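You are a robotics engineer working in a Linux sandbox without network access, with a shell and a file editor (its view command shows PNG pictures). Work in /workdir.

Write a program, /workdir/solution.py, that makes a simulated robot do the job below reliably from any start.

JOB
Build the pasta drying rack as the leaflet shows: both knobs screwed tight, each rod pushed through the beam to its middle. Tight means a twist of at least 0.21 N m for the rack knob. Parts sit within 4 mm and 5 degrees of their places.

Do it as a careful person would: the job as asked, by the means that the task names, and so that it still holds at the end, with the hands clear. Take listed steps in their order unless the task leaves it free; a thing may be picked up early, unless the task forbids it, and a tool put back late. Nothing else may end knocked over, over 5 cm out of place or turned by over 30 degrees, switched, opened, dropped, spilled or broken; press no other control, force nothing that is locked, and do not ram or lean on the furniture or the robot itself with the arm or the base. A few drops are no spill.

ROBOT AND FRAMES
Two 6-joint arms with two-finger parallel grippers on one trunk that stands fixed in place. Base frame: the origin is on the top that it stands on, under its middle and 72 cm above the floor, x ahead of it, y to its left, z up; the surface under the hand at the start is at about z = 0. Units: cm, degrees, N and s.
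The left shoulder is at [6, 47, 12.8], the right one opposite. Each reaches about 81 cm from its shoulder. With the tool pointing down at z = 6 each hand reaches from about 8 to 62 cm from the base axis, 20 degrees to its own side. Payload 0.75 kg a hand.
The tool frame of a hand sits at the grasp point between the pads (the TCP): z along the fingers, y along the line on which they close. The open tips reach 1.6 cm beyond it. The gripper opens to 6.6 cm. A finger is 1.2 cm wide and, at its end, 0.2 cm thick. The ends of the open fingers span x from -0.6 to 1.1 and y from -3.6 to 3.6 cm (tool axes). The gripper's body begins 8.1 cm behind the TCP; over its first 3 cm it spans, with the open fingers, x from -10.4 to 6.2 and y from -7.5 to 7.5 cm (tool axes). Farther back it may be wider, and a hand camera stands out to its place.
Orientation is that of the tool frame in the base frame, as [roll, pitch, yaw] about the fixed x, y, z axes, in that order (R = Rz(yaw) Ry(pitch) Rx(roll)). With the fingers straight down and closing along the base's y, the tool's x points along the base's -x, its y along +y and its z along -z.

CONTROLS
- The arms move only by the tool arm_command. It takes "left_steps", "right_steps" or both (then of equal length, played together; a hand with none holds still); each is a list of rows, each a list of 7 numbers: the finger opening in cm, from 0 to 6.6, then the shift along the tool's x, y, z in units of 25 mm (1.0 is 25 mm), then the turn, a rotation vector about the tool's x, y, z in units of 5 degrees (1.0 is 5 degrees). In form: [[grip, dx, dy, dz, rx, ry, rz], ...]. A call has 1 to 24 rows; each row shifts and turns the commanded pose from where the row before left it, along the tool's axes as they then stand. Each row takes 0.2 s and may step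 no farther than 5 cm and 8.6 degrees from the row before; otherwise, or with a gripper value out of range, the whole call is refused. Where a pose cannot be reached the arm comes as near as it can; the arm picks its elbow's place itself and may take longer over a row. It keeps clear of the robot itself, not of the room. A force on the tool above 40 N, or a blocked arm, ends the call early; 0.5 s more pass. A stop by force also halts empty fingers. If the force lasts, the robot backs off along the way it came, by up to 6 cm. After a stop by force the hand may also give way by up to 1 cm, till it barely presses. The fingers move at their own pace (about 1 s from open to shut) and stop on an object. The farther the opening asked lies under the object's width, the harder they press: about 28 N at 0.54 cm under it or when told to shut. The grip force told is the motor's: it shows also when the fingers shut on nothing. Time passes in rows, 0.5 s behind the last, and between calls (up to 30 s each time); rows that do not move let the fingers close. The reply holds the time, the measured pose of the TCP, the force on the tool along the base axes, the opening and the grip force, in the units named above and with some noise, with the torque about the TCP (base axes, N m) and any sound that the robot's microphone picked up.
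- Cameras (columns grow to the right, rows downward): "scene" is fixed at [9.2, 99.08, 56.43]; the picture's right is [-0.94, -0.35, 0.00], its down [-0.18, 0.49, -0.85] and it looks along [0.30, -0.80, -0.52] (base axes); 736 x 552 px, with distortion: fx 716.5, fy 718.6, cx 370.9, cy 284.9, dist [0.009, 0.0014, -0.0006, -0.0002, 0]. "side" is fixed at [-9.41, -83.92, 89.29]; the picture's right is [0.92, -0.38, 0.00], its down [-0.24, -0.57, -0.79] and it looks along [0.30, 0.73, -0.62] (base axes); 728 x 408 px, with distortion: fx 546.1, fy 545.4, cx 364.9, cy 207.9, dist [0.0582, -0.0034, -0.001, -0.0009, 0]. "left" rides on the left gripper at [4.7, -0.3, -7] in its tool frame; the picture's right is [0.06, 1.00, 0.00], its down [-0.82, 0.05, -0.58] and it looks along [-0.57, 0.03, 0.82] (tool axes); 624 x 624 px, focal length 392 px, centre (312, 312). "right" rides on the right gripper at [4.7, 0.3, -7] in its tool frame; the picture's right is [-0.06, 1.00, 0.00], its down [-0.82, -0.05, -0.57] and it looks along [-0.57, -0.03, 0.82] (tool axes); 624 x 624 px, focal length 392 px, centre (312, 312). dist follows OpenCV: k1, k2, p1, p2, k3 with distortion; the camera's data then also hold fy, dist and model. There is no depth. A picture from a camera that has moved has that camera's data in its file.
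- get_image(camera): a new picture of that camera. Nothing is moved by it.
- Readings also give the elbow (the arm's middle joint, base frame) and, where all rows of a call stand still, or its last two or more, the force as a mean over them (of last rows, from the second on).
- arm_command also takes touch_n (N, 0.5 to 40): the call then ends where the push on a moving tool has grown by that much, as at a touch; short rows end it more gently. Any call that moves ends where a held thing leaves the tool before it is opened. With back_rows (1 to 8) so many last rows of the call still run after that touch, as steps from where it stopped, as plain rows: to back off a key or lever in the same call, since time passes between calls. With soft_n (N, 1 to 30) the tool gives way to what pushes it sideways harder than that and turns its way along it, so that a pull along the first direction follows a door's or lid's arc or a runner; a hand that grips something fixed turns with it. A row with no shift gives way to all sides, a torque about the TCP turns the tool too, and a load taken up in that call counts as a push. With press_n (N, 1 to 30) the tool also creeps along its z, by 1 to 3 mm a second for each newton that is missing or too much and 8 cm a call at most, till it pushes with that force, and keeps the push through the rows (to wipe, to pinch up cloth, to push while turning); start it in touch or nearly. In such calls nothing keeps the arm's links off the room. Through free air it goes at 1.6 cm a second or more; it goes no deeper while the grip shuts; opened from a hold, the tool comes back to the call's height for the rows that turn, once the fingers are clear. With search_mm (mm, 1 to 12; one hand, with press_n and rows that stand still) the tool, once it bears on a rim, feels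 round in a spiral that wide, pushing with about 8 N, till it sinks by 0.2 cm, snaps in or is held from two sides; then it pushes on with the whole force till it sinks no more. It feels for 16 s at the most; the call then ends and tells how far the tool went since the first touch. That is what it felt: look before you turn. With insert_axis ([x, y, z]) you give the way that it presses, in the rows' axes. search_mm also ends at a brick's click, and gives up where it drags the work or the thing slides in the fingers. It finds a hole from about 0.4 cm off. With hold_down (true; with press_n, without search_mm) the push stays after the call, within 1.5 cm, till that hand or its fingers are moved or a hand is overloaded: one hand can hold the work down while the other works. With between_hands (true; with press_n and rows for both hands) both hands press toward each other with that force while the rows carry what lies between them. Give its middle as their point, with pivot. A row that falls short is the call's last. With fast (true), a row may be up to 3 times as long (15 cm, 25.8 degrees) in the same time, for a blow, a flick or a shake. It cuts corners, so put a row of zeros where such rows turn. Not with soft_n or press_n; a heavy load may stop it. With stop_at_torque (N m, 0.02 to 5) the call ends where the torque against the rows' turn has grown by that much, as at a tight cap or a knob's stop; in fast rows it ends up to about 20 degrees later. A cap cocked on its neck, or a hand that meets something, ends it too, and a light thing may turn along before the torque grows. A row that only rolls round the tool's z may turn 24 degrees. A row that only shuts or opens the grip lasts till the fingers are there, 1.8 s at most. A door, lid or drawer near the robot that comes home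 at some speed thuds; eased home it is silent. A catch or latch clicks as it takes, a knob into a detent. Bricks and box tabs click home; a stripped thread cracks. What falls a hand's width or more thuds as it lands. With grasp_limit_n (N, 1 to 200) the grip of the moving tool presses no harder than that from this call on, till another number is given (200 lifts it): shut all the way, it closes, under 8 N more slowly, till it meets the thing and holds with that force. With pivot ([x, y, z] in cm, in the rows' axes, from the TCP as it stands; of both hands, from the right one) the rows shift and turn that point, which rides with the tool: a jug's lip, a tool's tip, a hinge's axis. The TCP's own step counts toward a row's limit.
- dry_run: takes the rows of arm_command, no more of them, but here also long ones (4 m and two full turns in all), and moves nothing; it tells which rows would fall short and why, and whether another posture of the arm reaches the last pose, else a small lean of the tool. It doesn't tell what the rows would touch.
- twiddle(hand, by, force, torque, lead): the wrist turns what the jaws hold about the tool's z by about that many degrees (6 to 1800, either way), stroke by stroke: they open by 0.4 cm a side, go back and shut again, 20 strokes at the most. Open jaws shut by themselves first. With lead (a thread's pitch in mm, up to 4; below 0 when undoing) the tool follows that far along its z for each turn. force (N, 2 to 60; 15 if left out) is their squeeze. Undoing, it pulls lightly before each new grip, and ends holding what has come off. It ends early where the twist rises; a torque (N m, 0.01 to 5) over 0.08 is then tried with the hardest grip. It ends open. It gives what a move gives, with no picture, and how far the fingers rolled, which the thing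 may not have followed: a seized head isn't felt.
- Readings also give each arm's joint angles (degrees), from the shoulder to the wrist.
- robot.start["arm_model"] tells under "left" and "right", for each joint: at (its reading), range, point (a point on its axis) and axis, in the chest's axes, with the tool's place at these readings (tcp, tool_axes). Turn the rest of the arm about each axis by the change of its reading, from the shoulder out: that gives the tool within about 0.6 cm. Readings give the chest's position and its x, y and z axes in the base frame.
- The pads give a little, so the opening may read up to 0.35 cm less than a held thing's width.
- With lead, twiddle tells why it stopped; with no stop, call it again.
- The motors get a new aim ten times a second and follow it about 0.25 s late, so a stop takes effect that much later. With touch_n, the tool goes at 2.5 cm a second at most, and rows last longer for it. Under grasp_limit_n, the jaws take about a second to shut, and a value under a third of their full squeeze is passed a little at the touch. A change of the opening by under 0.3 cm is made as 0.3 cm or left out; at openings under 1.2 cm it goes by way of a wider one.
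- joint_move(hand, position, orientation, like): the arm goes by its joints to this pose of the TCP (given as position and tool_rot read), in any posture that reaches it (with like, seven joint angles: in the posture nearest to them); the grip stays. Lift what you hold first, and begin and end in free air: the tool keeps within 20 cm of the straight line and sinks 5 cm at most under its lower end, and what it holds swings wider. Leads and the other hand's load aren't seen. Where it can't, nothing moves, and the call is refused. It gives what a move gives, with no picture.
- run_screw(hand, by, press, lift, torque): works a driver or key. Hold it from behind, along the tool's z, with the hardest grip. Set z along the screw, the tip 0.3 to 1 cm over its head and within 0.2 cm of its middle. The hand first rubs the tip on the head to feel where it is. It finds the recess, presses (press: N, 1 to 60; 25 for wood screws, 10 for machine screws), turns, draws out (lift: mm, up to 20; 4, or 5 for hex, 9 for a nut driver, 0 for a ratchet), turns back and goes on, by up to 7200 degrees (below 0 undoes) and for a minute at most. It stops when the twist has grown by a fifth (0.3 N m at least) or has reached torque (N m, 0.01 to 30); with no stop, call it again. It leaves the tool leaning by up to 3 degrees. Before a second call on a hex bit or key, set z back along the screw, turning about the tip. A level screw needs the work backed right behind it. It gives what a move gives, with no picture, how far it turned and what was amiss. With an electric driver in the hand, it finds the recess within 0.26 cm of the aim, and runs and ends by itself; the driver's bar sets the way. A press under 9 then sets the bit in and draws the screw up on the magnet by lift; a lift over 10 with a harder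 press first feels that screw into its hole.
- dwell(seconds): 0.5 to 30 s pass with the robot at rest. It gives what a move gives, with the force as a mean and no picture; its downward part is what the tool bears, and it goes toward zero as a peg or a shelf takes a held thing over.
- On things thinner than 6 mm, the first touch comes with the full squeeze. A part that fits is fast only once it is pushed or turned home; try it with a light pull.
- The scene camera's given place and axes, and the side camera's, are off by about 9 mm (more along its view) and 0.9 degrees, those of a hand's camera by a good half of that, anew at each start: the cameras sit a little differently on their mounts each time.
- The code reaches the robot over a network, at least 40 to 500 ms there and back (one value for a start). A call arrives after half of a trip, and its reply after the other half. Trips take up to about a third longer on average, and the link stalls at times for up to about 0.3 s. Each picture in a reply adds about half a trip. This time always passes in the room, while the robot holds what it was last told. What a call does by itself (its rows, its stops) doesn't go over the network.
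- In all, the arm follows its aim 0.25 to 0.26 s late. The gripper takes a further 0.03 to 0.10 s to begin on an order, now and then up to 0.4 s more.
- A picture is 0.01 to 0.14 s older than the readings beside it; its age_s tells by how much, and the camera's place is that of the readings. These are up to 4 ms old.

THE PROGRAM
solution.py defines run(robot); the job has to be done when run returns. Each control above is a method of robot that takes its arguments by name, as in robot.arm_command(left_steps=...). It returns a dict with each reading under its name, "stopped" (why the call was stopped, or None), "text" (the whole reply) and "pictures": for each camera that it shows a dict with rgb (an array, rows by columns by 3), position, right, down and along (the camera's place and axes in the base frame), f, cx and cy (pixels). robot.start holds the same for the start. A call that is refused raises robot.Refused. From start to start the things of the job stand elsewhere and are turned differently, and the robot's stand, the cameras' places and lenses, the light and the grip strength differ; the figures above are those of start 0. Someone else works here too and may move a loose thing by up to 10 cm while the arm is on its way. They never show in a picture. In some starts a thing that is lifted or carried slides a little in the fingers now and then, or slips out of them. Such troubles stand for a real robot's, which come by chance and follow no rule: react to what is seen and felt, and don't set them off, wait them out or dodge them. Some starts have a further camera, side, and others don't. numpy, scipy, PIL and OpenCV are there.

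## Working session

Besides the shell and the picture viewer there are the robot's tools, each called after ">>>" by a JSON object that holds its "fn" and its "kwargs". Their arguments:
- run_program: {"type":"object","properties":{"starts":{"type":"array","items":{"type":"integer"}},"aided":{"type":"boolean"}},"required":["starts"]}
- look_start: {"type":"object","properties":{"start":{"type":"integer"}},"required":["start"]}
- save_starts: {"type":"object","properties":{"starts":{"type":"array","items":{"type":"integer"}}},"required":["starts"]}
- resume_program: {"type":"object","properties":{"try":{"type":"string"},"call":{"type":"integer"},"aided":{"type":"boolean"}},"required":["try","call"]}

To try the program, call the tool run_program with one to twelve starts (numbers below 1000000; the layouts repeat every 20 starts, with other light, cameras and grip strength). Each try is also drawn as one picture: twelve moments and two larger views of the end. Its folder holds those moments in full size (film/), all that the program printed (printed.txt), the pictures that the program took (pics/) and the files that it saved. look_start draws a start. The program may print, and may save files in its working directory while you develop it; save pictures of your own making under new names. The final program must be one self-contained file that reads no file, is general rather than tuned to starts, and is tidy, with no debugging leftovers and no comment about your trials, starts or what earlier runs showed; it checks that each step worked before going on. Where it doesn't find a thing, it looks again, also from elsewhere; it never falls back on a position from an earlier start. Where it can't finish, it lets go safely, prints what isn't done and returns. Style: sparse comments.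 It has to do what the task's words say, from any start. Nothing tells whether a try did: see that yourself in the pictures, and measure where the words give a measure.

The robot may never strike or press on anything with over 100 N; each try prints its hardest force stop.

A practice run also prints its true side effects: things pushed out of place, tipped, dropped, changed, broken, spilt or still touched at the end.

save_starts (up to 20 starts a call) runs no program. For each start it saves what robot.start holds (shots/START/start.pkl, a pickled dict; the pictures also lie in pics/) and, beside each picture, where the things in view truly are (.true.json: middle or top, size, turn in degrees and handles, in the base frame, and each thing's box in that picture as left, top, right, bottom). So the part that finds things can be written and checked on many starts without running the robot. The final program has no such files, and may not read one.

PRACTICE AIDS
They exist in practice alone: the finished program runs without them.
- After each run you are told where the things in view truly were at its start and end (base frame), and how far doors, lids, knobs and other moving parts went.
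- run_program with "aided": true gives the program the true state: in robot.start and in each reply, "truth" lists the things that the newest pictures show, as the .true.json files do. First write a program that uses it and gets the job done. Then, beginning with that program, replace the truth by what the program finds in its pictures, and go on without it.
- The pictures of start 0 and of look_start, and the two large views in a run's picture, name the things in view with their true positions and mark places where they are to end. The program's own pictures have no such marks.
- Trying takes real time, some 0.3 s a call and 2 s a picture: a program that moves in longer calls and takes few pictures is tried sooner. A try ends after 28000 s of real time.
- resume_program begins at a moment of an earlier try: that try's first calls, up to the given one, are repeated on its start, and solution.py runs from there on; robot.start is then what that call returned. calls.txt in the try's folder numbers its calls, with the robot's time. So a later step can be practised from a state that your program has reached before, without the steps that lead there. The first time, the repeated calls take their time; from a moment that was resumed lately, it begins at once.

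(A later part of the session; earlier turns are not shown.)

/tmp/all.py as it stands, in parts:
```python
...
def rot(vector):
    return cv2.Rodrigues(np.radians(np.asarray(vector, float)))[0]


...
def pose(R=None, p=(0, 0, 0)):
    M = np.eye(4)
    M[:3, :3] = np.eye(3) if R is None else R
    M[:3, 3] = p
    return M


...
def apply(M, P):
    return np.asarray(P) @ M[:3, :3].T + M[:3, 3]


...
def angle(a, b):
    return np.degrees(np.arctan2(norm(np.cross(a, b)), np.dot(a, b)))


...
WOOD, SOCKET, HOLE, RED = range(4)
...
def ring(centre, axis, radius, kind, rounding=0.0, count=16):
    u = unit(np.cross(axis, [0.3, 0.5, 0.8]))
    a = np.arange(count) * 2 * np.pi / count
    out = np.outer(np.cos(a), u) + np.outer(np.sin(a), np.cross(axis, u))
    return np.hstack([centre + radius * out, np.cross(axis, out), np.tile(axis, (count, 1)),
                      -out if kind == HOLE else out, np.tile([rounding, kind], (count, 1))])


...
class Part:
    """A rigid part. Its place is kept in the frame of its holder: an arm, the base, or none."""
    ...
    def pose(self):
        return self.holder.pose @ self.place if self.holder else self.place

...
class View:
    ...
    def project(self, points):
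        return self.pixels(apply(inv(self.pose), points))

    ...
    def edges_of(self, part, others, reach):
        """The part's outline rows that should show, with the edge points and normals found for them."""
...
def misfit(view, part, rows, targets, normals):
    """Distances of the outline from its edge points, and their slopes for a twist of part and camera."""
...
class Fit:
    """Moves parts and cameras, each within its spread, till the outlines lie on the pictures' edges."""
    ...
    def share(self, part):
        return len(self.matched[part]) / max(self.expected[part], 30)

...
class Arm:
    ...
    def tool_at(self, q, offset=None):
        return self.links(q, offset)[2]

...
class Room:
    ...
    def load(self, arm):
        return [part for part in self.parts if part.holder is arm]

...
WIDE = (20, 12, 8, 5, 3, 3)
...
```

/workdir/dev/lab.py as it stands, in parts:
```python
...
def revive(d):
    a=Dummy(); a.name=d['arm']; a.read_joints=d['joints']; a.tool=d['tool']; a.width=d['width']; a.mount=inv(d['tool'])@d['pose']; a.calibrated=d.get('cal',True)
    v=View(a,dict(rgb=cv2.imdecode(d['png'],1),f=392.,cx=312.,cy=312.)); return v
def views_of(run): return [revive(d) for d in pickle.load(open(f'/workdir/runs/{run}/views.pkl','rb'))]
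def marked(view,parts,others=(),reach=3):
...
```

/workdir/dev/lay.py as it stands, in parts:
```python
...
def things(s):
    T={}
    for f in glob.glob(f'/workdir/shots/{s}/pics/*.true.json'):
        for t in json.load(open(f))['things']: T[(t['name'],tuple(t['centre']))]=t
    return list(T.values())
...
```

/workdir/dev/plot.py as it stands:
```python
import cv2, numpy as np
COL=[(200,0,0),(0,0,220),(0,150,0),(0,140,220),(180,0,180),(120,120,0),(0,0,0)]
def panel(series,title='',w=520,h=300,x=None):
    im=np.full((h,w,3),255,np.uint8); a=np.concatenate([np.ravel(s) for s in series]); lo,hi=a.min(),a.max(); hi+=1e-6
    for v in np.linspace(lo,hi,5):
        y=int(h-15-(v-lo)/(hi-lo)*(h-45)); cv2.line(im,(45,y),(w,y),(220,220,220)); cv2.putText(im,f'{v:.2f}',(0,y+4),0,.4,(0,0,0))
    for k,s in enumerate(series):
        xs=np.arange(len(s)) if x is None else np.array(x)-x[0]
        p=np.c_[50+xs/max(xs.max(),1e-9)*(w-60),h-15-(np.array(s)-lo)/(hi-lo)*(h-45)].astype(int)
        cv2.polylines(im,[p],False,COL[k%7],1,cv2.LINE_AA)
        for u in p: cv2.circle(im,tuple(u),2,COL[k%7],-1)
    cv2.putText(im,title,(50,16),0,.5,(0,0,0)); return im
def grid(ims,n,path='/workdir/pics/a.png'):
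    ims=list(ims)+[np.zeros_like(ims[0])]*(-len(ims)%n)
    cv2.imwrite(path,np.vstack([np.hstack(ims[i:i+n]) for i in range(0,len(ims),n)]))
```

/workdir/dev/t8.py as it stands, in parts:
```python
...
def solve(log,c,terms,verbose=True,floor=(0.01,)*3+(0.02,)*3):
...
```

>>> {"fn": "run_program", "kwargs": {"starts": [1,4,6,9,13,14]}}

```text
start 1: the program ran to its end; ended at 219 s after 85 calls; force stops 0; side effects: none; picture: runs/033_start1/film.png
truly, at the start (base frame, cm): drying rack base middle [36.1, 35.0, 1.3], turned -92.0 degrees; drilled beam middle [47.6, 35.5, 1.4], turned -92.0 degrees; rack post middle [26.9, 62.8, 1.1], turned -79.0 degrees; rack post middle [35.0, 54.2, 1.1], turned -90.0 degrees; drying rod middle [36.7, 9.4, 1.7], turned -100.0 degrees; drying rod middle [35.3, 5.6, 1.7], turned -100.0 degrees; drying rod middle [35.1, 1.6, 1.7], turned -100.0 degrees; drying rod middle [34.8, -2.4, 1.7], turned -100.0 degrees; drying rod middle [33.4, -6.2, 1.7], turned -100.0 degrees; drying rod middle [32.9, -10.2, 1.7], turned -100.0 degrees; drying rod middle [31.7, -14.0, 1.7], turned -100.0 degrees; rack knob middle [21.5, 41.0, 1.2], turned -57.0 degrees; rack knob middle [19.3, 26.6, 1.2], turned 83.0 degrees; pasta press stand middle [36.0, -41.0, 5.5], turned -90.0 degrees; spindle holder middle [36.0, -58.0, 1.8], turned -90.0 degrees; press handle middle [23.0, -45.0, 1.0], turned -90.0 degrees
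truly, at the end (base frame, cm): drying rack base middle [36.1, 35.0, 1.3], turned -92.0 degrees; drilled beam middle [47.6, 35.5, 1.4], turned -92.0 degrees; rack post middle [26.9, 62.8, 1.1], turned -79.0 degrees; rack post middle [35.0, 54.2, 1.1], turned -90.0 degrees; drying rod middle [36.7, 9.4, 1.7], turned -100.0 degrees; drying rod middle [35.3, 5.6, 1.7], turned -100.0 degrees; drying rod middle [35.1, 1.6, 1.7], turned -100.0 degrees; drying rod middle [34.8, -2.4, 1.7], turned -100.0 degrees; drying rod middle [33.4, -6.2, 1.7], turned -100.0 degrees; drying rod middle [32.9, -10.2, 1.7], turned -100.0 degrees; drying rod middle [31.7, -14.0, 1.7], turned -100.0 degrees; rack knob middle [21.5, 41.0, 1.2], turned -57.0 degrees; rack knob middle [19.3, 26.6, 1.2], turned 83.0 degrees; press barrel middle [32.0, -24.5, 4.8], turned -90.0 degrees; bronze pasta die middle [23.5, -24.0, 0.8], turned 0.0 degrees; press piston middle [23.0, -32.0, 1.3], turned 0.0 degrees
  no sight left
  sight left 0 False 1.0 272 0.43
  sight left 0 False 1.0 183 0.58
  sight left 0 True 1.0 147 1.17
  sight left 0 True 1.0 152 1.06
  sight left 0 True 1.0 259 0.23
  sight left 0 False 1.0 225 0.52
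  sight left 0 True 1.0 168 0.48
  sight left 0 True 1.0 201 0.29
[1.8  1.1  1.2  1.74 2.04 2.73 1.15 1.16] [-0.    0.22  0.08 -0.24  2.65  2.76] [-0.23  0.15  0.35 -0.11 -0.27 -0.08] [-0.   -0.    0.11]
  sight right 0 False 0.99 345 0.45
  sight right 0 True 1.0 201 0.23
  sight right 0 True 0.99 210 0.41
  sight right 0 True 0.99 239 0.28
  sight right 0 True 0.99 222 0.25
  sight right 0 True 0.98 260 0.21
[1.8  1.1  1.23 1.72 2.09 2.72 1.13 1.18 2.7  1.84 1.01 0.86 1.   1.1 ] [ 0.45 -0.44  0.13  0.86 -0.64  1.  ] [-0.18 -0.46 -0.64 -0.16 -0.14 -0.04] [-0.01 -0.08 -0.11]
== checkpoint cal call 85 t 218.6
15 154.21342992782593 10.525993384

start 4: the program ran to its end; ended at 221 s after 90 calls; force stops 0; side effects: none; picture: runs/033_start4/film.png
truly, at the start (base frame, cm): drying rack base middle [35.1, 12.7, 1.3], turned 87.0 degrees; drilled beam middle [46.5, 13.3, 1.4], turned -85.0 degrees; rack post middle [41.0, 43.9, 1.1], turned -93.0 degrees; rack post middle [33.7, 33.4, 1.1], turned -85.0 degrees; drying rod middle [34.9, -8.9, 1.7], turned -83.0 degrees; drying rod middle [34.7, -12.9, 1.7], turned -83.0 degrees; drying rod middle [35.7, -16.8, 1.7], turned -83.0 degrees; drying rod middle [36.5, -20.8, 1.7], turned -83.0 degrees; drying rod middle [36.3, -24.8, 1.7], turned -83.0 degrees; drying rod middle [36.9, -28.8, 1.7], turned -83.0 degrees; drying rod middle [36.9, -32.8, 1.7], turned -83.0 degrees; rack knob middle [20.9, 4.5, 1.2], turned -61.0 degrees; rack knob middle [22.9, 13.5, 1.2], turned 108.0 degrees; rod rest middle [36.0, -20.9, 1.0], turned -83.0 degrees; drying rack leaflet middle [64.0, 10.3, 11.8], turned -86.0 degrees; press barrel middle [32.0, -44.5, 4.8], turned -90.0 degrees
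truly, at the end (base frame, cm): drying rack base middle [35.1, 12.7, 1.3], turned 87.0 degrees; drilled beam middle [46.5, 13.3, 1.4], turned -85.0 degrees; rack post middle [41.0, 43.9, 1.1], turned -93.0 degrees; rack post middle [33.7, 33.4, 1.1], turned -85.0 degrees; drying rod middle [34.9, -8.9, 1.7], turned -83.0 degrees; drying rod middle [34.7, -12.9, 1.7], turned -83.0 degrees; drying rod middle [35.7, -16.8, 1.7], turned -83.0 degrees; drying rod middle [36.5, -20.8, 1.7], turned -83.0 degrees; drying rod middle [36.3, -24.8, 1.7], turned -83.0 degrees; drying rod middle [36.9, -28.8, 1.7], turned -83.0 degrees; drying rod middle [36.9, -32.8, 1.7], turned -83.0 degrees; rack knob middle [20.9, 4.5, 1.2], turned -61.0 degrees; rack knob middle [22.9, 13.5, 1.2], turned 108.0 degrees; rod rest middle [36.0, -20.9, 1.0], turned -83.0 degrees; press barrel middle [32.0, -44.5, 4.8], turned -90.0 degrees; bronze pasta die middle [23.5, -44.0, 0.8], turned 0.0 degrees
  sight left 0 False 0.95 190 0.68
  sight left 0 True 0.91 168 0.24
  sight left 0 True 0.88 162 0.41
  no sight left
  no sight left
  sight left 0 True 0.93 229 0.27
  sight left 0 True 1.0 207 0.28
  sight left 0 True 0.91 117 0.64
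  sight left 0 True 0.91 205 0.46
  sight left 0 True 0.92 196 0.48
[1.53 2.35 1.02 1.09 1.41 1.06 0.67 0.85] [-0.    0.01  0.16  0.32 -0.55 -1.88] [-0.47 -0.15  0.16 -0.85  0.48  0.36] [0.   0.   0.01]
  sight right 0 False 0.87 181 0.48
  sight right 0 True 0.94 205 0.33
  no sight right
  sight right 0 True 0.99 283 0.39
  sight right 1 False 0.87 156 0.58
  sight right 0 True 0.96 226 0.25
  sight right 0 True 0.95 246 0.24
[1.5  2.36 0.96 1.1  1.41 1.09 0.76 0.86 0.36 1.36 1.1  0.92 1.95 0.66] [ 0.64  0.13  0.   -1.52 -0.87 -0.54] [-0.07  0.15  0.47  0.08  0.24  0.16] [-0.    0.04  0.03]
== checkpoint cal call 90 t 220.6
17 156.73301148414612 12.528599953

start 6: the program ran to its end; ended at 209 s after 89 calls; force stops 0; side effects: none; picture: runs/033_start6/film.png
truly, at the start (base frame, cm): drying rack base middle [34.2, 22.9, 1.3], turned -89.0 degrees; drilled beam middle [45.6, 23.8, 1.4], turned 89.0 degrees; rack post middle [29.9, 51.5, 1.1], turned -103.0 degrees; rack post middle [35.8, 43.6, 1.1], turned -89.0 degrees; drying rod middle [19.3, -2.3, 1.7], turned -80.0 degrees; drying rod middle [19.3, -6.4, 1.7], turned -80.0 degrees; drying rod middle [20.5, -10.2, 1.7], turned -80.0 degrees; drying rod middle [21.6, -14.1, 1.7], turned -80.0 degrees; drying rod middle [21.6, -18.1, 1.7], turned -80.0 degrees; drying rod middle [22.5, -22.0, 1.7], turned -80.0 degrees; drying rod middle [22.7, -26.1, 1.7], turned -80.0 degrees; rack knob middle [11.6, 17.6, 1.2], turned 37.0 degrees; rack knob middle [23.6, 27.4, 1.2], turned 158.0 degrees; rod rest middle [21.1, -14.2, 1.0], turned -80.0 degrees; press barrel middle [32.0, -34.5, 4.8], turned -90.0 degrees; bronze pasta die middle [23.5, -34.0, 0.8], turned 0.0 degrees
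truly, at the end (base frame, cm): drying rack base middle [34.2, 22.9, 1.3], turned -89.0 degrees; drilled beam middle [45.6, 23.8, 1.4], turned 89.0 degrees; rack post middle [29.9, 51.5, 1.1], turned -103.0 degrees; rack post middle [35.8, 43.6, 1.1], turned -89.0 degrees; drying rod middle [19.3, -2.3, 1.7], turned -80.0 degrees; drying rod middle [19.3, -6.4, 1.7], turned -80.0 degrees; drying rod middle [20.5, -10.2, 1.7], turned -80.0 degrees; drying rod middle [21.6, -14.1, 1.7], turned -80.0 degrees; drying rod middle [21.6, -18.1, 1.7], turned -80.0 degrees; drying rod middle [22.5, -22.0, 1.7], turned -80.0 degrees; drying rod middle [22.7, -26.1, 1.7], turned -80.0 degrees; rack knob middle [11.6, 17.6, 1.2], turned 37.0 degrees; rack knob middle [23.6, 27.4, 1.2], turned 158.0 degrees; press barrel middle [32.0, -34.5, 4.8], turned -90.0 degrees; bronze pasta die middle [23.5, -34.0, 0.8], turned 0.0 degrees; rod rest middle [21.1, -14.2, 1.0], turned -80.0 degrees
  sight left 0 False 0.99 205 0.76
  sight left 0 False 0.98 185 0.4
  sight left 0 True 0.94 184 0.41
  sight left 0 True 0.97 227 0.4
  sight left 0 True 1.0 158 0.55
  sight left 0 True 1.0 170 0.61
  sight left 0 True 0.99 167 0.73
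  sight left 0 True 0.96 171 0.67
[2.53 1.24 2.58 2.   1.93 2.05 1.68 0.99] [ 0.    0.07  0.18  2.4  -0.33  0.33] [ 0.4   0.58 -0.22 -0.13 -0.03 -0.07] [ 0.   -0.    0.05]
  sight right 0 True 0.99 234 0.53
  no sight right
  no sight right
  sight right 0 True 0.99 308 0.24
  sight right 0 True 0.99 193 0.45
  sight right 0 True 0.98 194 0.54
  sight right 0 True 1.0 259 0.23
  sight right 0 True 0.99 222 0.23
[2.52 1.25 2.57 2.01 1.94 2.05 1.67 1.   1.59 1.29 1.47 1.17 2.53 2.37] [ 1.25  0.28 -0.52 -2.14 -1.64 -4.67] [-0.    0.2   0.35  0.22  0.3   0.08] [-0.    0.01 -0.03]
== checkpoint cal call 89 t 208.7
16 154.27581644058228 11.727675914

start 9: the program ran to its end; ended at 235 s after 89 calls; force stops 0; side effects: none; picture: runs/033_start9/film.png
truly, at the start (base frame, cm): drying rack base middle [31.8, 14.7, 1.3], turned -90.0 degrees; drilled beam middle [48.3, 6.0, 1.4], turned -93.0 degrees; rack post middle [30.2, 39.8, 1.1], turned -96.0 degrees; rack post middle [35.5, 34.7, 1.1], turned -90.0 degrees; drying rod middle [31.4, -9.5, 1.7], turned -91.0 degrees; drying rod middle [30.6, -13.5, 1.7], turned -91.0 degrees; drying rod middle [31.0, -17.5, 1.7], turned -91.0 degrees; drying rod middle [31.3, -21.5, 1.7], turned -91.0 degrees; drying rod middle [30.5, -25.5, 1.7], turned -91.0 degrees; drying rod middle [30.7, -29.5, 1.7], turned -91.0 degrees; drying rod middle [30.1, -33.5, 1.7], turned -91.0 degrees; rack knob middle [21.6, 13.9, 1.2], turned 126.0 degrees; rack knob middle [17.0, 2.6, 1.2], turned -137.0 degrees; rod rest middle [30.8, -21.6, 1.0], turned -91.0 degrees; drying rack leaflet middle [65.1, 13.0, 11.8], turned -88.0 degrees; press barrel middle [32.0, -44.5, 4.8], turned -90.0 degrees
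truly, at the end (base frame, cm): drying rack base middle [31.8, 14.7, 1.3], turned -90.0 degrees; drilled beam middle [48.3, 6.0, 1.4], turned -93.0 degrees; rack post middle [30.2, 39.8, 1.1], turned -96.0 degrees; rack post middle [35.5, 34.7, 1.1], turned -90.0 degrees; drying rod middle [31.4, -9.5, 1.7], turned -91.0 degrees; drying rod middle [30.6, -13.5, 1.7], turned -91.0 degrees; drying rod middle [31.0, -17.5, 1.7], turned -91.0 degrees; drying rod middle [31.3, -21.5, 1.7], turned -91.0 degrees; drying rod middle [30.5, -25.5, 1.7], turned -91.0 degrees; drying rod middle [30.7, -29.5, 1.7], turned -91.0 degrees; drying rod middle [30.1, -33.5, 1.7], turned -91.0 degrees; rack knob middle [21.6, 13.9, 1.2], turned 126.0 degrees; rack knob middle [17.0, 2.6, 1.2], turned -137.0 degrees; rod rest middle [30.8, -21.6, 1.0], turned -91.0 degrees; press barrel middle [32.0, -44.5, 4.8], turned -90.0 degrees; bronze pasta die middle [23.5, -44.0, 0.8], turned 0.0 degrees
  sight left 0 False 0.98 194 0.89
  sight left 0 False 0.99 144 1.32
  sight left 0 True 1.0 210 0.36
  sight left 0 True 1.0 260 0.32
  sight left 0 True 0.99 200 0.26
  sight left 0 True 0.99 234 0.54
  sight left 0 True 1.0 231 0.37
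  sight left 0 True 0.93 199 0.31
[1.06 1.17 2.44 2.1  1.66 1.82 1.42 1.06] [ 0.    0.38 -0.17  1.18  1.48  0.09] [-0.19 -0.55  0.32  0.44 -0.1  -0.04] [ 0. -0.  0.]
  sight right 0 True 1.0 211 0.48
  no sight right
  sight right 0 True 1.0 196 0.36
  no sight right
  no sight right
  sight right 0 True 1.0 256 0.33
  sight right 0 True 1.0 196 0.77
  sight right 0 True 1.0 203 0.36
  sight right 0 True 1.0 255 0.24
[1.11 1.33 2.5  2.08 1.69 1.67 1.45 1.08 1.03 0.76 3.14 2.1  1.99 1.64] [ 1.52  0.44 -0.05 -3.88 -0.01  1.2 ] [ 0.06 -0.12 -0.94  0.24 -0.16 -0.09] [-0.01  0.14  0.08]
== checkpoint cal call 89 t 235.0
17 165.9984836578369 12.625691288

start 13: the program ran to its end; ended at 207 s after 84 calls; force stops 0; side effects: none; picture: runs/033_start13/film.png
truly, at the start (base frame, cm): drying rack base middle [30.6, 11.3, 1.3], turned -97.0 degrees; drilled beam middle [44.6, 16.0, 1.4], turned -83.0 degrees; rack post middle [39.8, 39.4, 1.1], turned -93.0 degrees; rack post middle [35.5, 34.7, 1.1], turned -90.0 degrees; drying rod middle [26.2, -11.9, 1.7], turned -90.0 degrees; drying rod middle [25.5, -15.9, 1.7], turned -90.0 degrees; drying rod middle [26.0, -19.9, 1.7], turned -90.0 degrees; drying rod middle [26.3, -23.9, 1.7], turned -90.0 degrees; drying rod middle [25.6, -27.9, 1.7], turned -90.0 degrees; drying rod middle [25.8, -31.9, 1.7], turned -90.0 degrees; drying rod middle [25.2, -35.9, 1.7], turned -90.0 degrees; rack knob middle [28.1, 48.7, 1.2], turned -149.0 degrees; rack knob middle [18.2, 18.8, 1.2], turned -1.0 degrees; rod rest middle [25.8, -24.0, 1.0], turned -90.0 degrees; drying rack leaflet middle [63.7, 7.9, 11.8], turned -92.0 degrees; press barrel middle [32.0, -44.5, 4.8], turned -90.0 degrees
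truly, at the end (base frame, cm): drying rack base middle [30.6, 11.3, 1.3], turned -97.0 degrees; drilled beam middle [44.6, 16.0, 1.4], turned -83.0 degrees; rack post middle [39.8, 39.4, 1.1], turned -93.0 degrees; rack post middle [35.5, 34.7, 1.1], turned -90.0 degrees; drying rod middle [26.2, -11.9, 1.7], turned -90.0 degrees; drying rod middle [25.5, -15.9, 1.7], turned -90.0 degrees; drying rod middle [26.0, -19.9, 1.7], turned -90.0 degrees; drying rod middle [26.3, -23.9, 1.7], turned -90.0 degrees; drying rod middle [25.6, -27.9, 1.7], turned -90.0 degrees; drying rod middle [25.8, -31.9, 1.7], turned -90.0 degrees; drying rod middle [25.2, -35.9, 1.7], turned -90.0 degrees; rack knob middle [28.1, 48.7, 1.2], turned -149.0 degrees; rack knob middle [18.2, 18.8, 1.2], turned -1.0 degrees; rod rest middle [25.8, -24.0, 1.0], turned -90.0 degrees; press barrel middle [32.0, -44.5, 4.8], turned -90.0 degrees; bronze pasta die middle [23.5, -44.0, 0.8], turned 0.0 degrees
  no sight left
  sight left 0 False 0.95 187 0.64
  sight left 0 True 1.0 149 0.57
  sight left 0 True 1.0 184 0.67
  sight left 0 True 0.98 139 1.05
  sight left 0 True 1.0 245 0.25
  sight left 0 True 0.99 187 0.84
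  sight left 0 True 0.98 190 0.32
  sight left 0 True 1.0 218 0.3
[1.76 2.05 1.66 0.96 1.26 1.65 1.2  2.77] [0.   0.22 0.23 0.54 0.64 2.25] [-0.03  0.02  0.32  0.84  0.24  0.23] [-0.   -0.    0.06]
  sight right 1 True 1.0 216 0.41
  sight right 0 True 1.0 180 0.34
  sight right 0 True 1.0 225 0.23
  sight right 0 True 1.0 230 0.29
  sight right 0 True 1.0 181 0.36
  no sight right
  sight right 0 True 1.0 231 0.31
[1.68 2.1  1.61 0.91 1.27 1.7  1.3  2.76 1.9  0.85 0.94 0.77 0.97 2.06] [ 0.09  0.34 -0.37 -0.75  1.82  3.09] [-0.07  0.04  0.06 -0.07 -0.38 -0.17] [ 0.    0.04 -0.09]
== checkpoint cal call 84 t 206.8
16 147.9778835773468 11.188080543

start 14: the program ran to its end; ended at 194 s after 79 calls; force stops 0; side effects: none; picture: runs/033_start14/film.png
truly, at the start (base frame, cm): drying rack base middle [36.1, 21.1, 1.3], turned -88.0 degrees; drilled beam middle [46.0, 16.8, 1.4], turned -93.0 degrees; rack post middle [27.2, 54.8, 1.1], turned -87.0 degrees; rack post middle [33.0, 48.7, 1.1], turned -89.0 degrees; drying rod middle [25.2, -2.7, 1.7], turned -95.0 degrees; drying rod middle [24.2, -6.6, 1.7], turned -95.0 degrees; drying rod middle [24.3, -10.6, 1.7], turned -95.0 degrees; drying rod middle [24.3, -14.7, 1.7], turned -95.0 degrees; drying rod middle [23.3, -18.6, 1.7], turned -95.0 degrees; drying rod middle [23.1, -22.6, 1.7], turned -95.0 degrees; drying rod middle [22.2, -26.5, 1.7], turned -95.0 degrees; rack knob middle [18.5, 33.2, 1.2], turned 3.0 degrees; rack knob middle [23.9, 24.4, 1.2], turned -100.0 degrees; rod rest middle [23.8, -14.7, 1.0], turned -95.0 degrees; press barrel middle [32.0, -34.5, 4.8], turned -90.0 degrees; bronze pasta die middle [23.5, -34.0, 0.8], turned 0.0 degrees
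truly, at the end (base frame, cm): drying rack base middle [36.1, 21.1, 1.3], turned -88.0 degrees; drilled beam middle [46.0, 16.8, 1.4], turned -93.0 degrees; rack post middle [27.2, 54.8, 1.1], turned -87.0 degrees; rack post middle [33.0, 48.7, 1.1], turned -89.0 degrees; drying rod middle [25.2, -2.7, 1.7], turned -95.0 degrees; drying rod middle [24.2, -6.6, 1.7], turned -95.0 degrees; drying rod middle [24.3, -10.6, 1.7], turned -95.0 degrees; drying rod middle [24.3, -14.7, 1.7], turned -95.0 degrees; drying rod middle [23.3, -18.6, 1.7], turned -95.0 degrees; drying rod middle [23.1, -22.6, 1.7], turned -95.0 degrees; drying rod middle [22.2, -26.5, 1.7], turned -95.0 degrees; rack knob middle [18.5, 33.2, 1.2], turned 3.0 degrees; rack knob middle [23.9, 24.4, 1.2], turned -100.0 degrees; press barrel middle [32.0, -34.5, 4.8], turned -90.0 degrees; bronze pasta die middle [23.5, -34.0, 0.8], turned 0.0 degrees; rod rest middle [23.8, -14.7, 1.0], turned -95.0 degrees
  sight left 0 False 0.97 207 0.64
  sight left 0 True 0.99 173 0.71
  sight left 0 True 1.0 162 0.57
  sight left 0 True 1.0 190 0.65
  sight left 0 True 0.97 249 0.2
  sight left 0 True 0.99 180 0.34
  sight left 0 True 0.99 218 0.62
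  sight left 0 True 0.97 170 0.49
[1.14 1.13 1.07 3.9  2.28 1.39 1.29 1.28] [ 0.    0.42 -0.02  3.43 -1.51  0.53] [-0.    0.08  0.27  0.06 -0.12 -0.07] [-0.   -0.    0.13]
  sight right 3 True 0.97 228 0.59
  sight right 0 True 0.98 174 0.37
  sight right 0 True 0.98 148 0.62
  sight right 0 True 0.97 258 0.23
  sight right 0 True 1.0 200 0.35
  sight right 0 True 0.88 183 0.22
[1.15 1.13 1.06 3.91 2.27 1.4  1.3  1.29 3.   0.82 1.62 2.69 1.41 1.61] [-0.29 -0.14 -0.59  1.28 -1.3   1.09] [ 0.4  -0.02 -2.07 -0.27 -0.47 -0.36] [ 0.01  0.   -0.11]
== checkpoint cal call 79 t 193.7
14 141.2922842502594 9.87292099
```

```bash
cd /workdir; cat > dev/t18.py <<'E'
import sys,time; sys.path.insert(0,'/workdir/dev')
from lab import *
from plot import grid
ims=[]
for s in (4,14,6):
    V=views_of(f'033_start{s}')[-6:]
    ims+=[cv2.resize(marked(v,[]),(312,312),interpolation=cv2.INTER_AREA) for v in V]
grid(ims,6)
E
python dev/t18.py
```

```text
(no output)
```

View /workdir/pics/a.png

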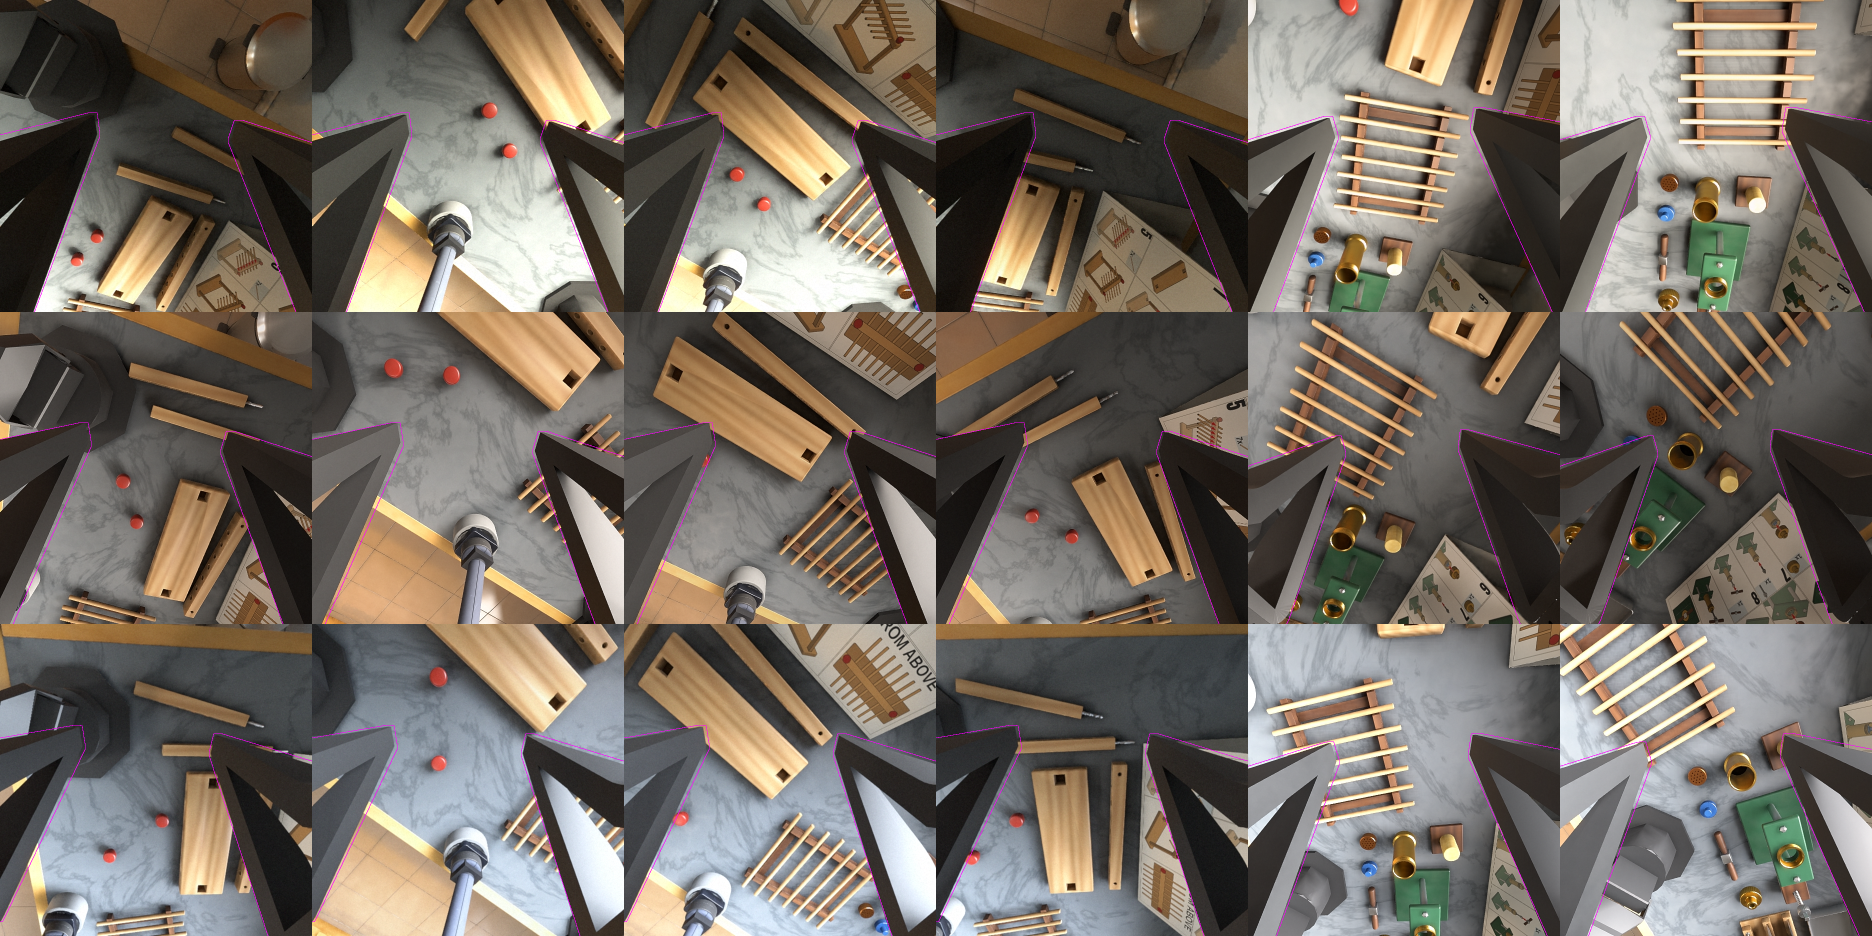

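```bash
cd /workdir; ls runs/023_start0 runs/023_start0/pics runs/020_start0 | head -80 | tr '\n' ' '; python - <<'E'
import sys; sys.path.insert(0,'/workdir/dev')
from lay import *
for t in things(0): 
    if t['name'] in('rod rest','rack knob','press barrel','drying rod'): print({k:v for k,v in t.items() if k!='box'})
ims=[]
for s in (14,6,4,9):
    c,_=pickle.load(open(f'/workdir/runs/033_start{s}/cal.pkl','rb'))
    T=[t for t in things(s) if t['name']=='rack knob']; b=[t for t in things(s) if t['name']=='drying rack base'][0]
    out=[]
    for v in views_of(f'033_start{s}'):
        for t in T:
            p=np.array(t['centre']); u=v.project(p); d=norm(v.pose[:3,3]-p); el=90-angle(v.pose[:3,3]-p,Z)
            if np.all(np.abs(u-312)<270) and v.free[int(u[1]),int(u[0])] and apply(inv(v.pose),p)[2]>5:
                w=int(392*2.8/d); y,x=int(u[1]),int(u[0])
                im=cv2.getRectSubPix(np.ascontiguousarray(v.rgb[:,:,::-1]),(2*w,2*w),(x,y)); im=cv2.resize(im,(220,220),interpolation=cv2.INTER_CUBIC); cv2.putText(im,'%d d%d e%d'%(s,d,el),(2,14),0,.5,(255,255,0)); out.append((el,d,im))
    out.sort(key=lambda o:o[0]); ims+=[o[2] for o in (out[:3]+sorted(out,key=lambda o:o[1])[:3])]
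grid(ims,6)
E
```

```text
runs/020_start0: a0.png a1.png a2.png a3.png calls.txt film film.png pics posts.pkl printed.txt solution.py v0.pkl v1.pkl v2.pkl v3.pkl  runs/023_start0: a0.png a1.png a2.png b0.png b1.png b2.png calls.txt film film.png knob.pkl pics printed.txt r0.pkl r0.png r1.pkl r1.png solution.py  runs/023_start0/pics: 144_right.json 144_right.png 149_right.json 149_right.png 160_left.json 160_left.png 165_left.json 165_left.png 168_left.json 168_left.png 174_left.json 174_left.png 179_left.json 179_left.png 182_left.json 182_left.png 187_left.json 187_left.png 193_left.json 193_left.png 196_left.json 196_left.png 199_left.json 199_left.png 202_left.json 202_left.png {'name': 'drying rod', 'centre': [36.2, -1.1, 1.7], 'size': [1.0, 24.0, 1.0], 'yaw': -94.0, 'tilt': 11, 'foot_top_z': [1.1, 2.3]}
{'name': 'drying rod', 'centre': [35.2, -5.0, 1.7], 'size': [1.0, 24.0, 1.0], 'yaw': -94.0, 'tilt': 11, 'foot_top_z': [1.1, 2.3]}
{'name': 'drying rod', 'centre': [35.4, -9.1, 1.7], 'size': [1.0, 24.0, 1.0], 'yaw': -94.0, 'tilt': 11, 'foot_top_z': [1.1, 2.3]}
{'name': 'drying rod', 'centre': [35.5, -13.1, 1.7], 'size': [1.0, 24.0, 1.0], 'yaw': -94.0, 'tilt': 11, 'foot_top_z': [1.1, 2.3]}
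{'name': 'drying rod', 'centre': [34.5, -17.0, 1.7], 'size': [1.0, 24.0, 1.0], 'yaw': -94.0, 'tilt': 11, 'foot_top_z': [1.1, 2.3]}
{'name': 'drying rod', 'centre': [34.4, -21.0, 1.7], 'size': [1.0, 24.0, 1.0], 'yaw': -94.0, 'tilt': 11, 'foot_top_z': [1.1, 2.3]}
{'name': 'drying rod', 'centre': [33.5, -25.0, 1.7], 'size': [1.0, 24.0, 1.0], 'yaw': -94.0, 'tilt': 11, 'foot_top_z': [1.1, 2.3]}
{'name': 'rack knob', 'centre': [17.8, 19.3, 1.2], 'size': [3.0, 3.0, 2.4], 'yaw': 52.0, 'tilt': 0, 'foot_top_z': [0.0, 2.4]}
{'name': 'rack knob', 'centre': [14.2, 33.3, 1.2], 'size': [3.0, 3.0, 2.4], 'yaw': 30.0, 'tilt': 0, 'foot_top_z': [0.0, 2.4]}
{'name': 'rod rest', 'centre': [35.0, -13.1, 1.0], 'size': [27.0, 17.4, 1.9], 'yaw': -94.0, 'tilt': 0, 'foot_top_z': [0.0, 1.9]}
{'name': 'press barrel', 'centre': [32.0, -34.5, 4.8], 'size': [5.4, 5.4, 9.5], 'yaw': -90.0, 'tilt': 0, 'foot_top_z': [0.0, 9.5]}
```

View /workdir/pics/a.png

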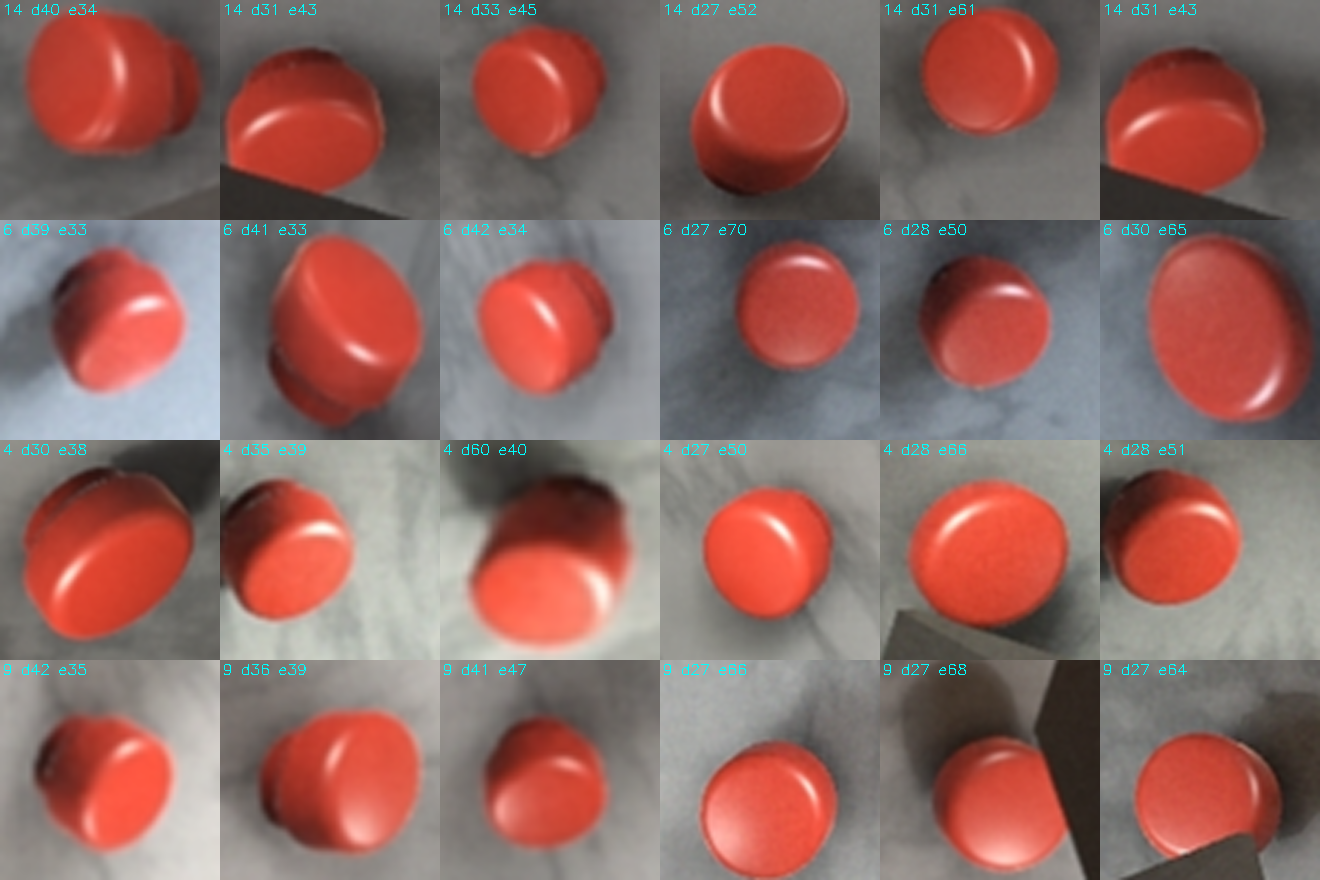

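```bash
cd /workdir; cat >> dev/lab.py <<'E'
def final_views(run):
    c,_=pickle.load(open(f'/workdir/runs/{run}/cal.pkl','rb')); out=[]
    for d in pickle.load(open(f'/workdir/runs/{run}/views.pkl','rb')):
        a=c.left if d['arm']=='left' else c.right
        d['tool']=a.tool_at(d['joints']+a.bias); d['pose']=d['tool']@a.mount; out.append(revive(d))
    return c,out
E
cat > dev/t19.py <<'E'
import sys; sys.path.insert(0,'/workdir/dev')
from lay import *
from scipy.optimize import least_squares
def shape(R,top,r1,bot,r2):
    return np.vstack([ring((top-r1)*Z,Z,R-r1,RED,r1,48),ring((bot+r2)*Z,-Z,R-r2,RED,r2,48)])
data=[]; p0=[1.5,1.2,.35,-.4,.25]
for s in (1,4,6,9,13,14):
    c,V=final_views(f'033_start{s}')
    b=[t for t in things(s) if t['name']=='drying rack base'][0]
    Bt=pose(rot(Z*((b['yaw']+180)%180-90)),b['centre'])
    for t in things(s):
        if t['name']!='rack knob': continue
        k=Part('knob',pose(None,np.array(t['centre'])+c.base.pose[:3,3]-Bt[:3,3])); k.outline=shape(*p0)
        f=Fit(V,{k:(1,1,.01,.01,.01,.01)},reaches=WIDE,camera=(.05,)*3+(.1,)*3); print(s,k.pose[:3,3]-t['centre'],f.share(k),len(f.matched[k]))
        data.append((k,[(v,v.pose) for v in V]))
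for it in range(3):
    obs=[]
    for k,VV in data:
        k.outline=np.c_[shape(*p0)]; 
        for v,P in VV:
            v.pose=P
            rows,t,n,_=v.edges_of(k,[],3)
            if len(rows)>30:
                idx=[int(np.flatnonzero((k.outline==r).all(1))[0]) for r in rows]; obs.append((k,v,P,idx,t,n))
    def res(p):
        O=shape(*p); out=[]
        for k,v,P,idx,t,n in obs:
            v.pose=P; e=misfit(v,k,O[idx],t,n)[0]; A=n; e=e-A@np.linalg.solve(A.T@A+np.eye(2)*3,A.T@e); out.append(e)
        return np.concatenate(out)
    r=least_squares(res,p0,loss='soft_l1',f_scale=.3); p0=r.x; print(len(obs),p0,np.std(r.fun),np.median(np.abs(r.fun)))
E
python dev/t19.py
```

```text
1 [-0.82  0.09 -0.01] 0.810671256454389 471
1 [-0.67  0.13 -0.01] 0.795131845841785 392
4 [ 0.16 -0.04 -0.01] 0.8101851851851852 525
4 [ 0.21 -0.03 -0.01] 0.7799511002444988 638
6 [ 0.28  0.15 -0.01] 0.8140043763676149 372
6 [ 0.15  0.14 -0.01] 0.8369304556354916 698
9 [-0.37 -0.07 -0.01] 0.9193954659949622 730
9 [-0.3  -0.05 -0.  ] 0.8942652329749103 499
13 [-0.41 -0.06 -0.  ] 0.7841269841269841 247
13 [-0.33 -0.03 -0.01] 0.8621745788667687 563
14 [ 0.53  0.21 -0.  ] 0.9267734553775744 405
14 [ 0.55  0.29 -0.01] 0.8832565284178188 575
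140 [ 1.48  1.18  0.32 -1.69  1.96] 0.39978942991156147 0.18120378452218444
142 [ 1.48  1.24  0.4  -1.76  2.03] 0.3372639707835944 0.17290944273120032
143 [ 1.48  1.24  0.4  -1.77  2.03] 0.33617238792515153 0.17512564869222616
```

```bash
cd /workdir; sed -i 's/if len(rows)>30:/if len(rows)>30 and angle(P[:3,3]-k.pose[:3,3],Z)<33:/' dev/t19.py; cat >> dev/t19.py <<'E'
for r2 in (.05,.2,.4,.6):
    r=least_squares(lambda p:res([*p,r2]),[1.5,1.2,.4,-.4],loss='soft_l1',f_scale=.3); print(r2,r.x,r.cost)
E
python dev/t19.py | tail -7; python - <<'E'
import sys; sys.path.insert(0,'/workdir/dev')
from lab import *
from plot import grid
ims=[cv2.imread(f'/workdir/runs/023_start0/pics/{n}_left.png') for n in (165,168,174,179,182)]+[cv2.imread('/workdir/runs/023_start0/pics/160_left.png')]
grid(ims,3)
E
```

```text
65 [ 1.47  1.19  0.32 -1.2   1.32] 0.2869382989160414 0.14842442334890635
65 [ 1.48  1.25  0.42 -1.37  1.53] 0.29831300181009074 0.15698709156716592
65 [ 1.48  1.25  0.43 -1.38  1.54] 0.2956559228489878 0.15344512364181173
0.05 [ 1.47  1.22  0.37 -0.19] 102.80702481849808
0.2 [ 1.47  1.23  0.37 -0.31] 99.69546411427157
0.4 [ 1.47  1.23  0.38 -0.47] 95.98013668537583
0.6 [ 1.47  1.23  0.39 -0.63] 92.7823578098
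```

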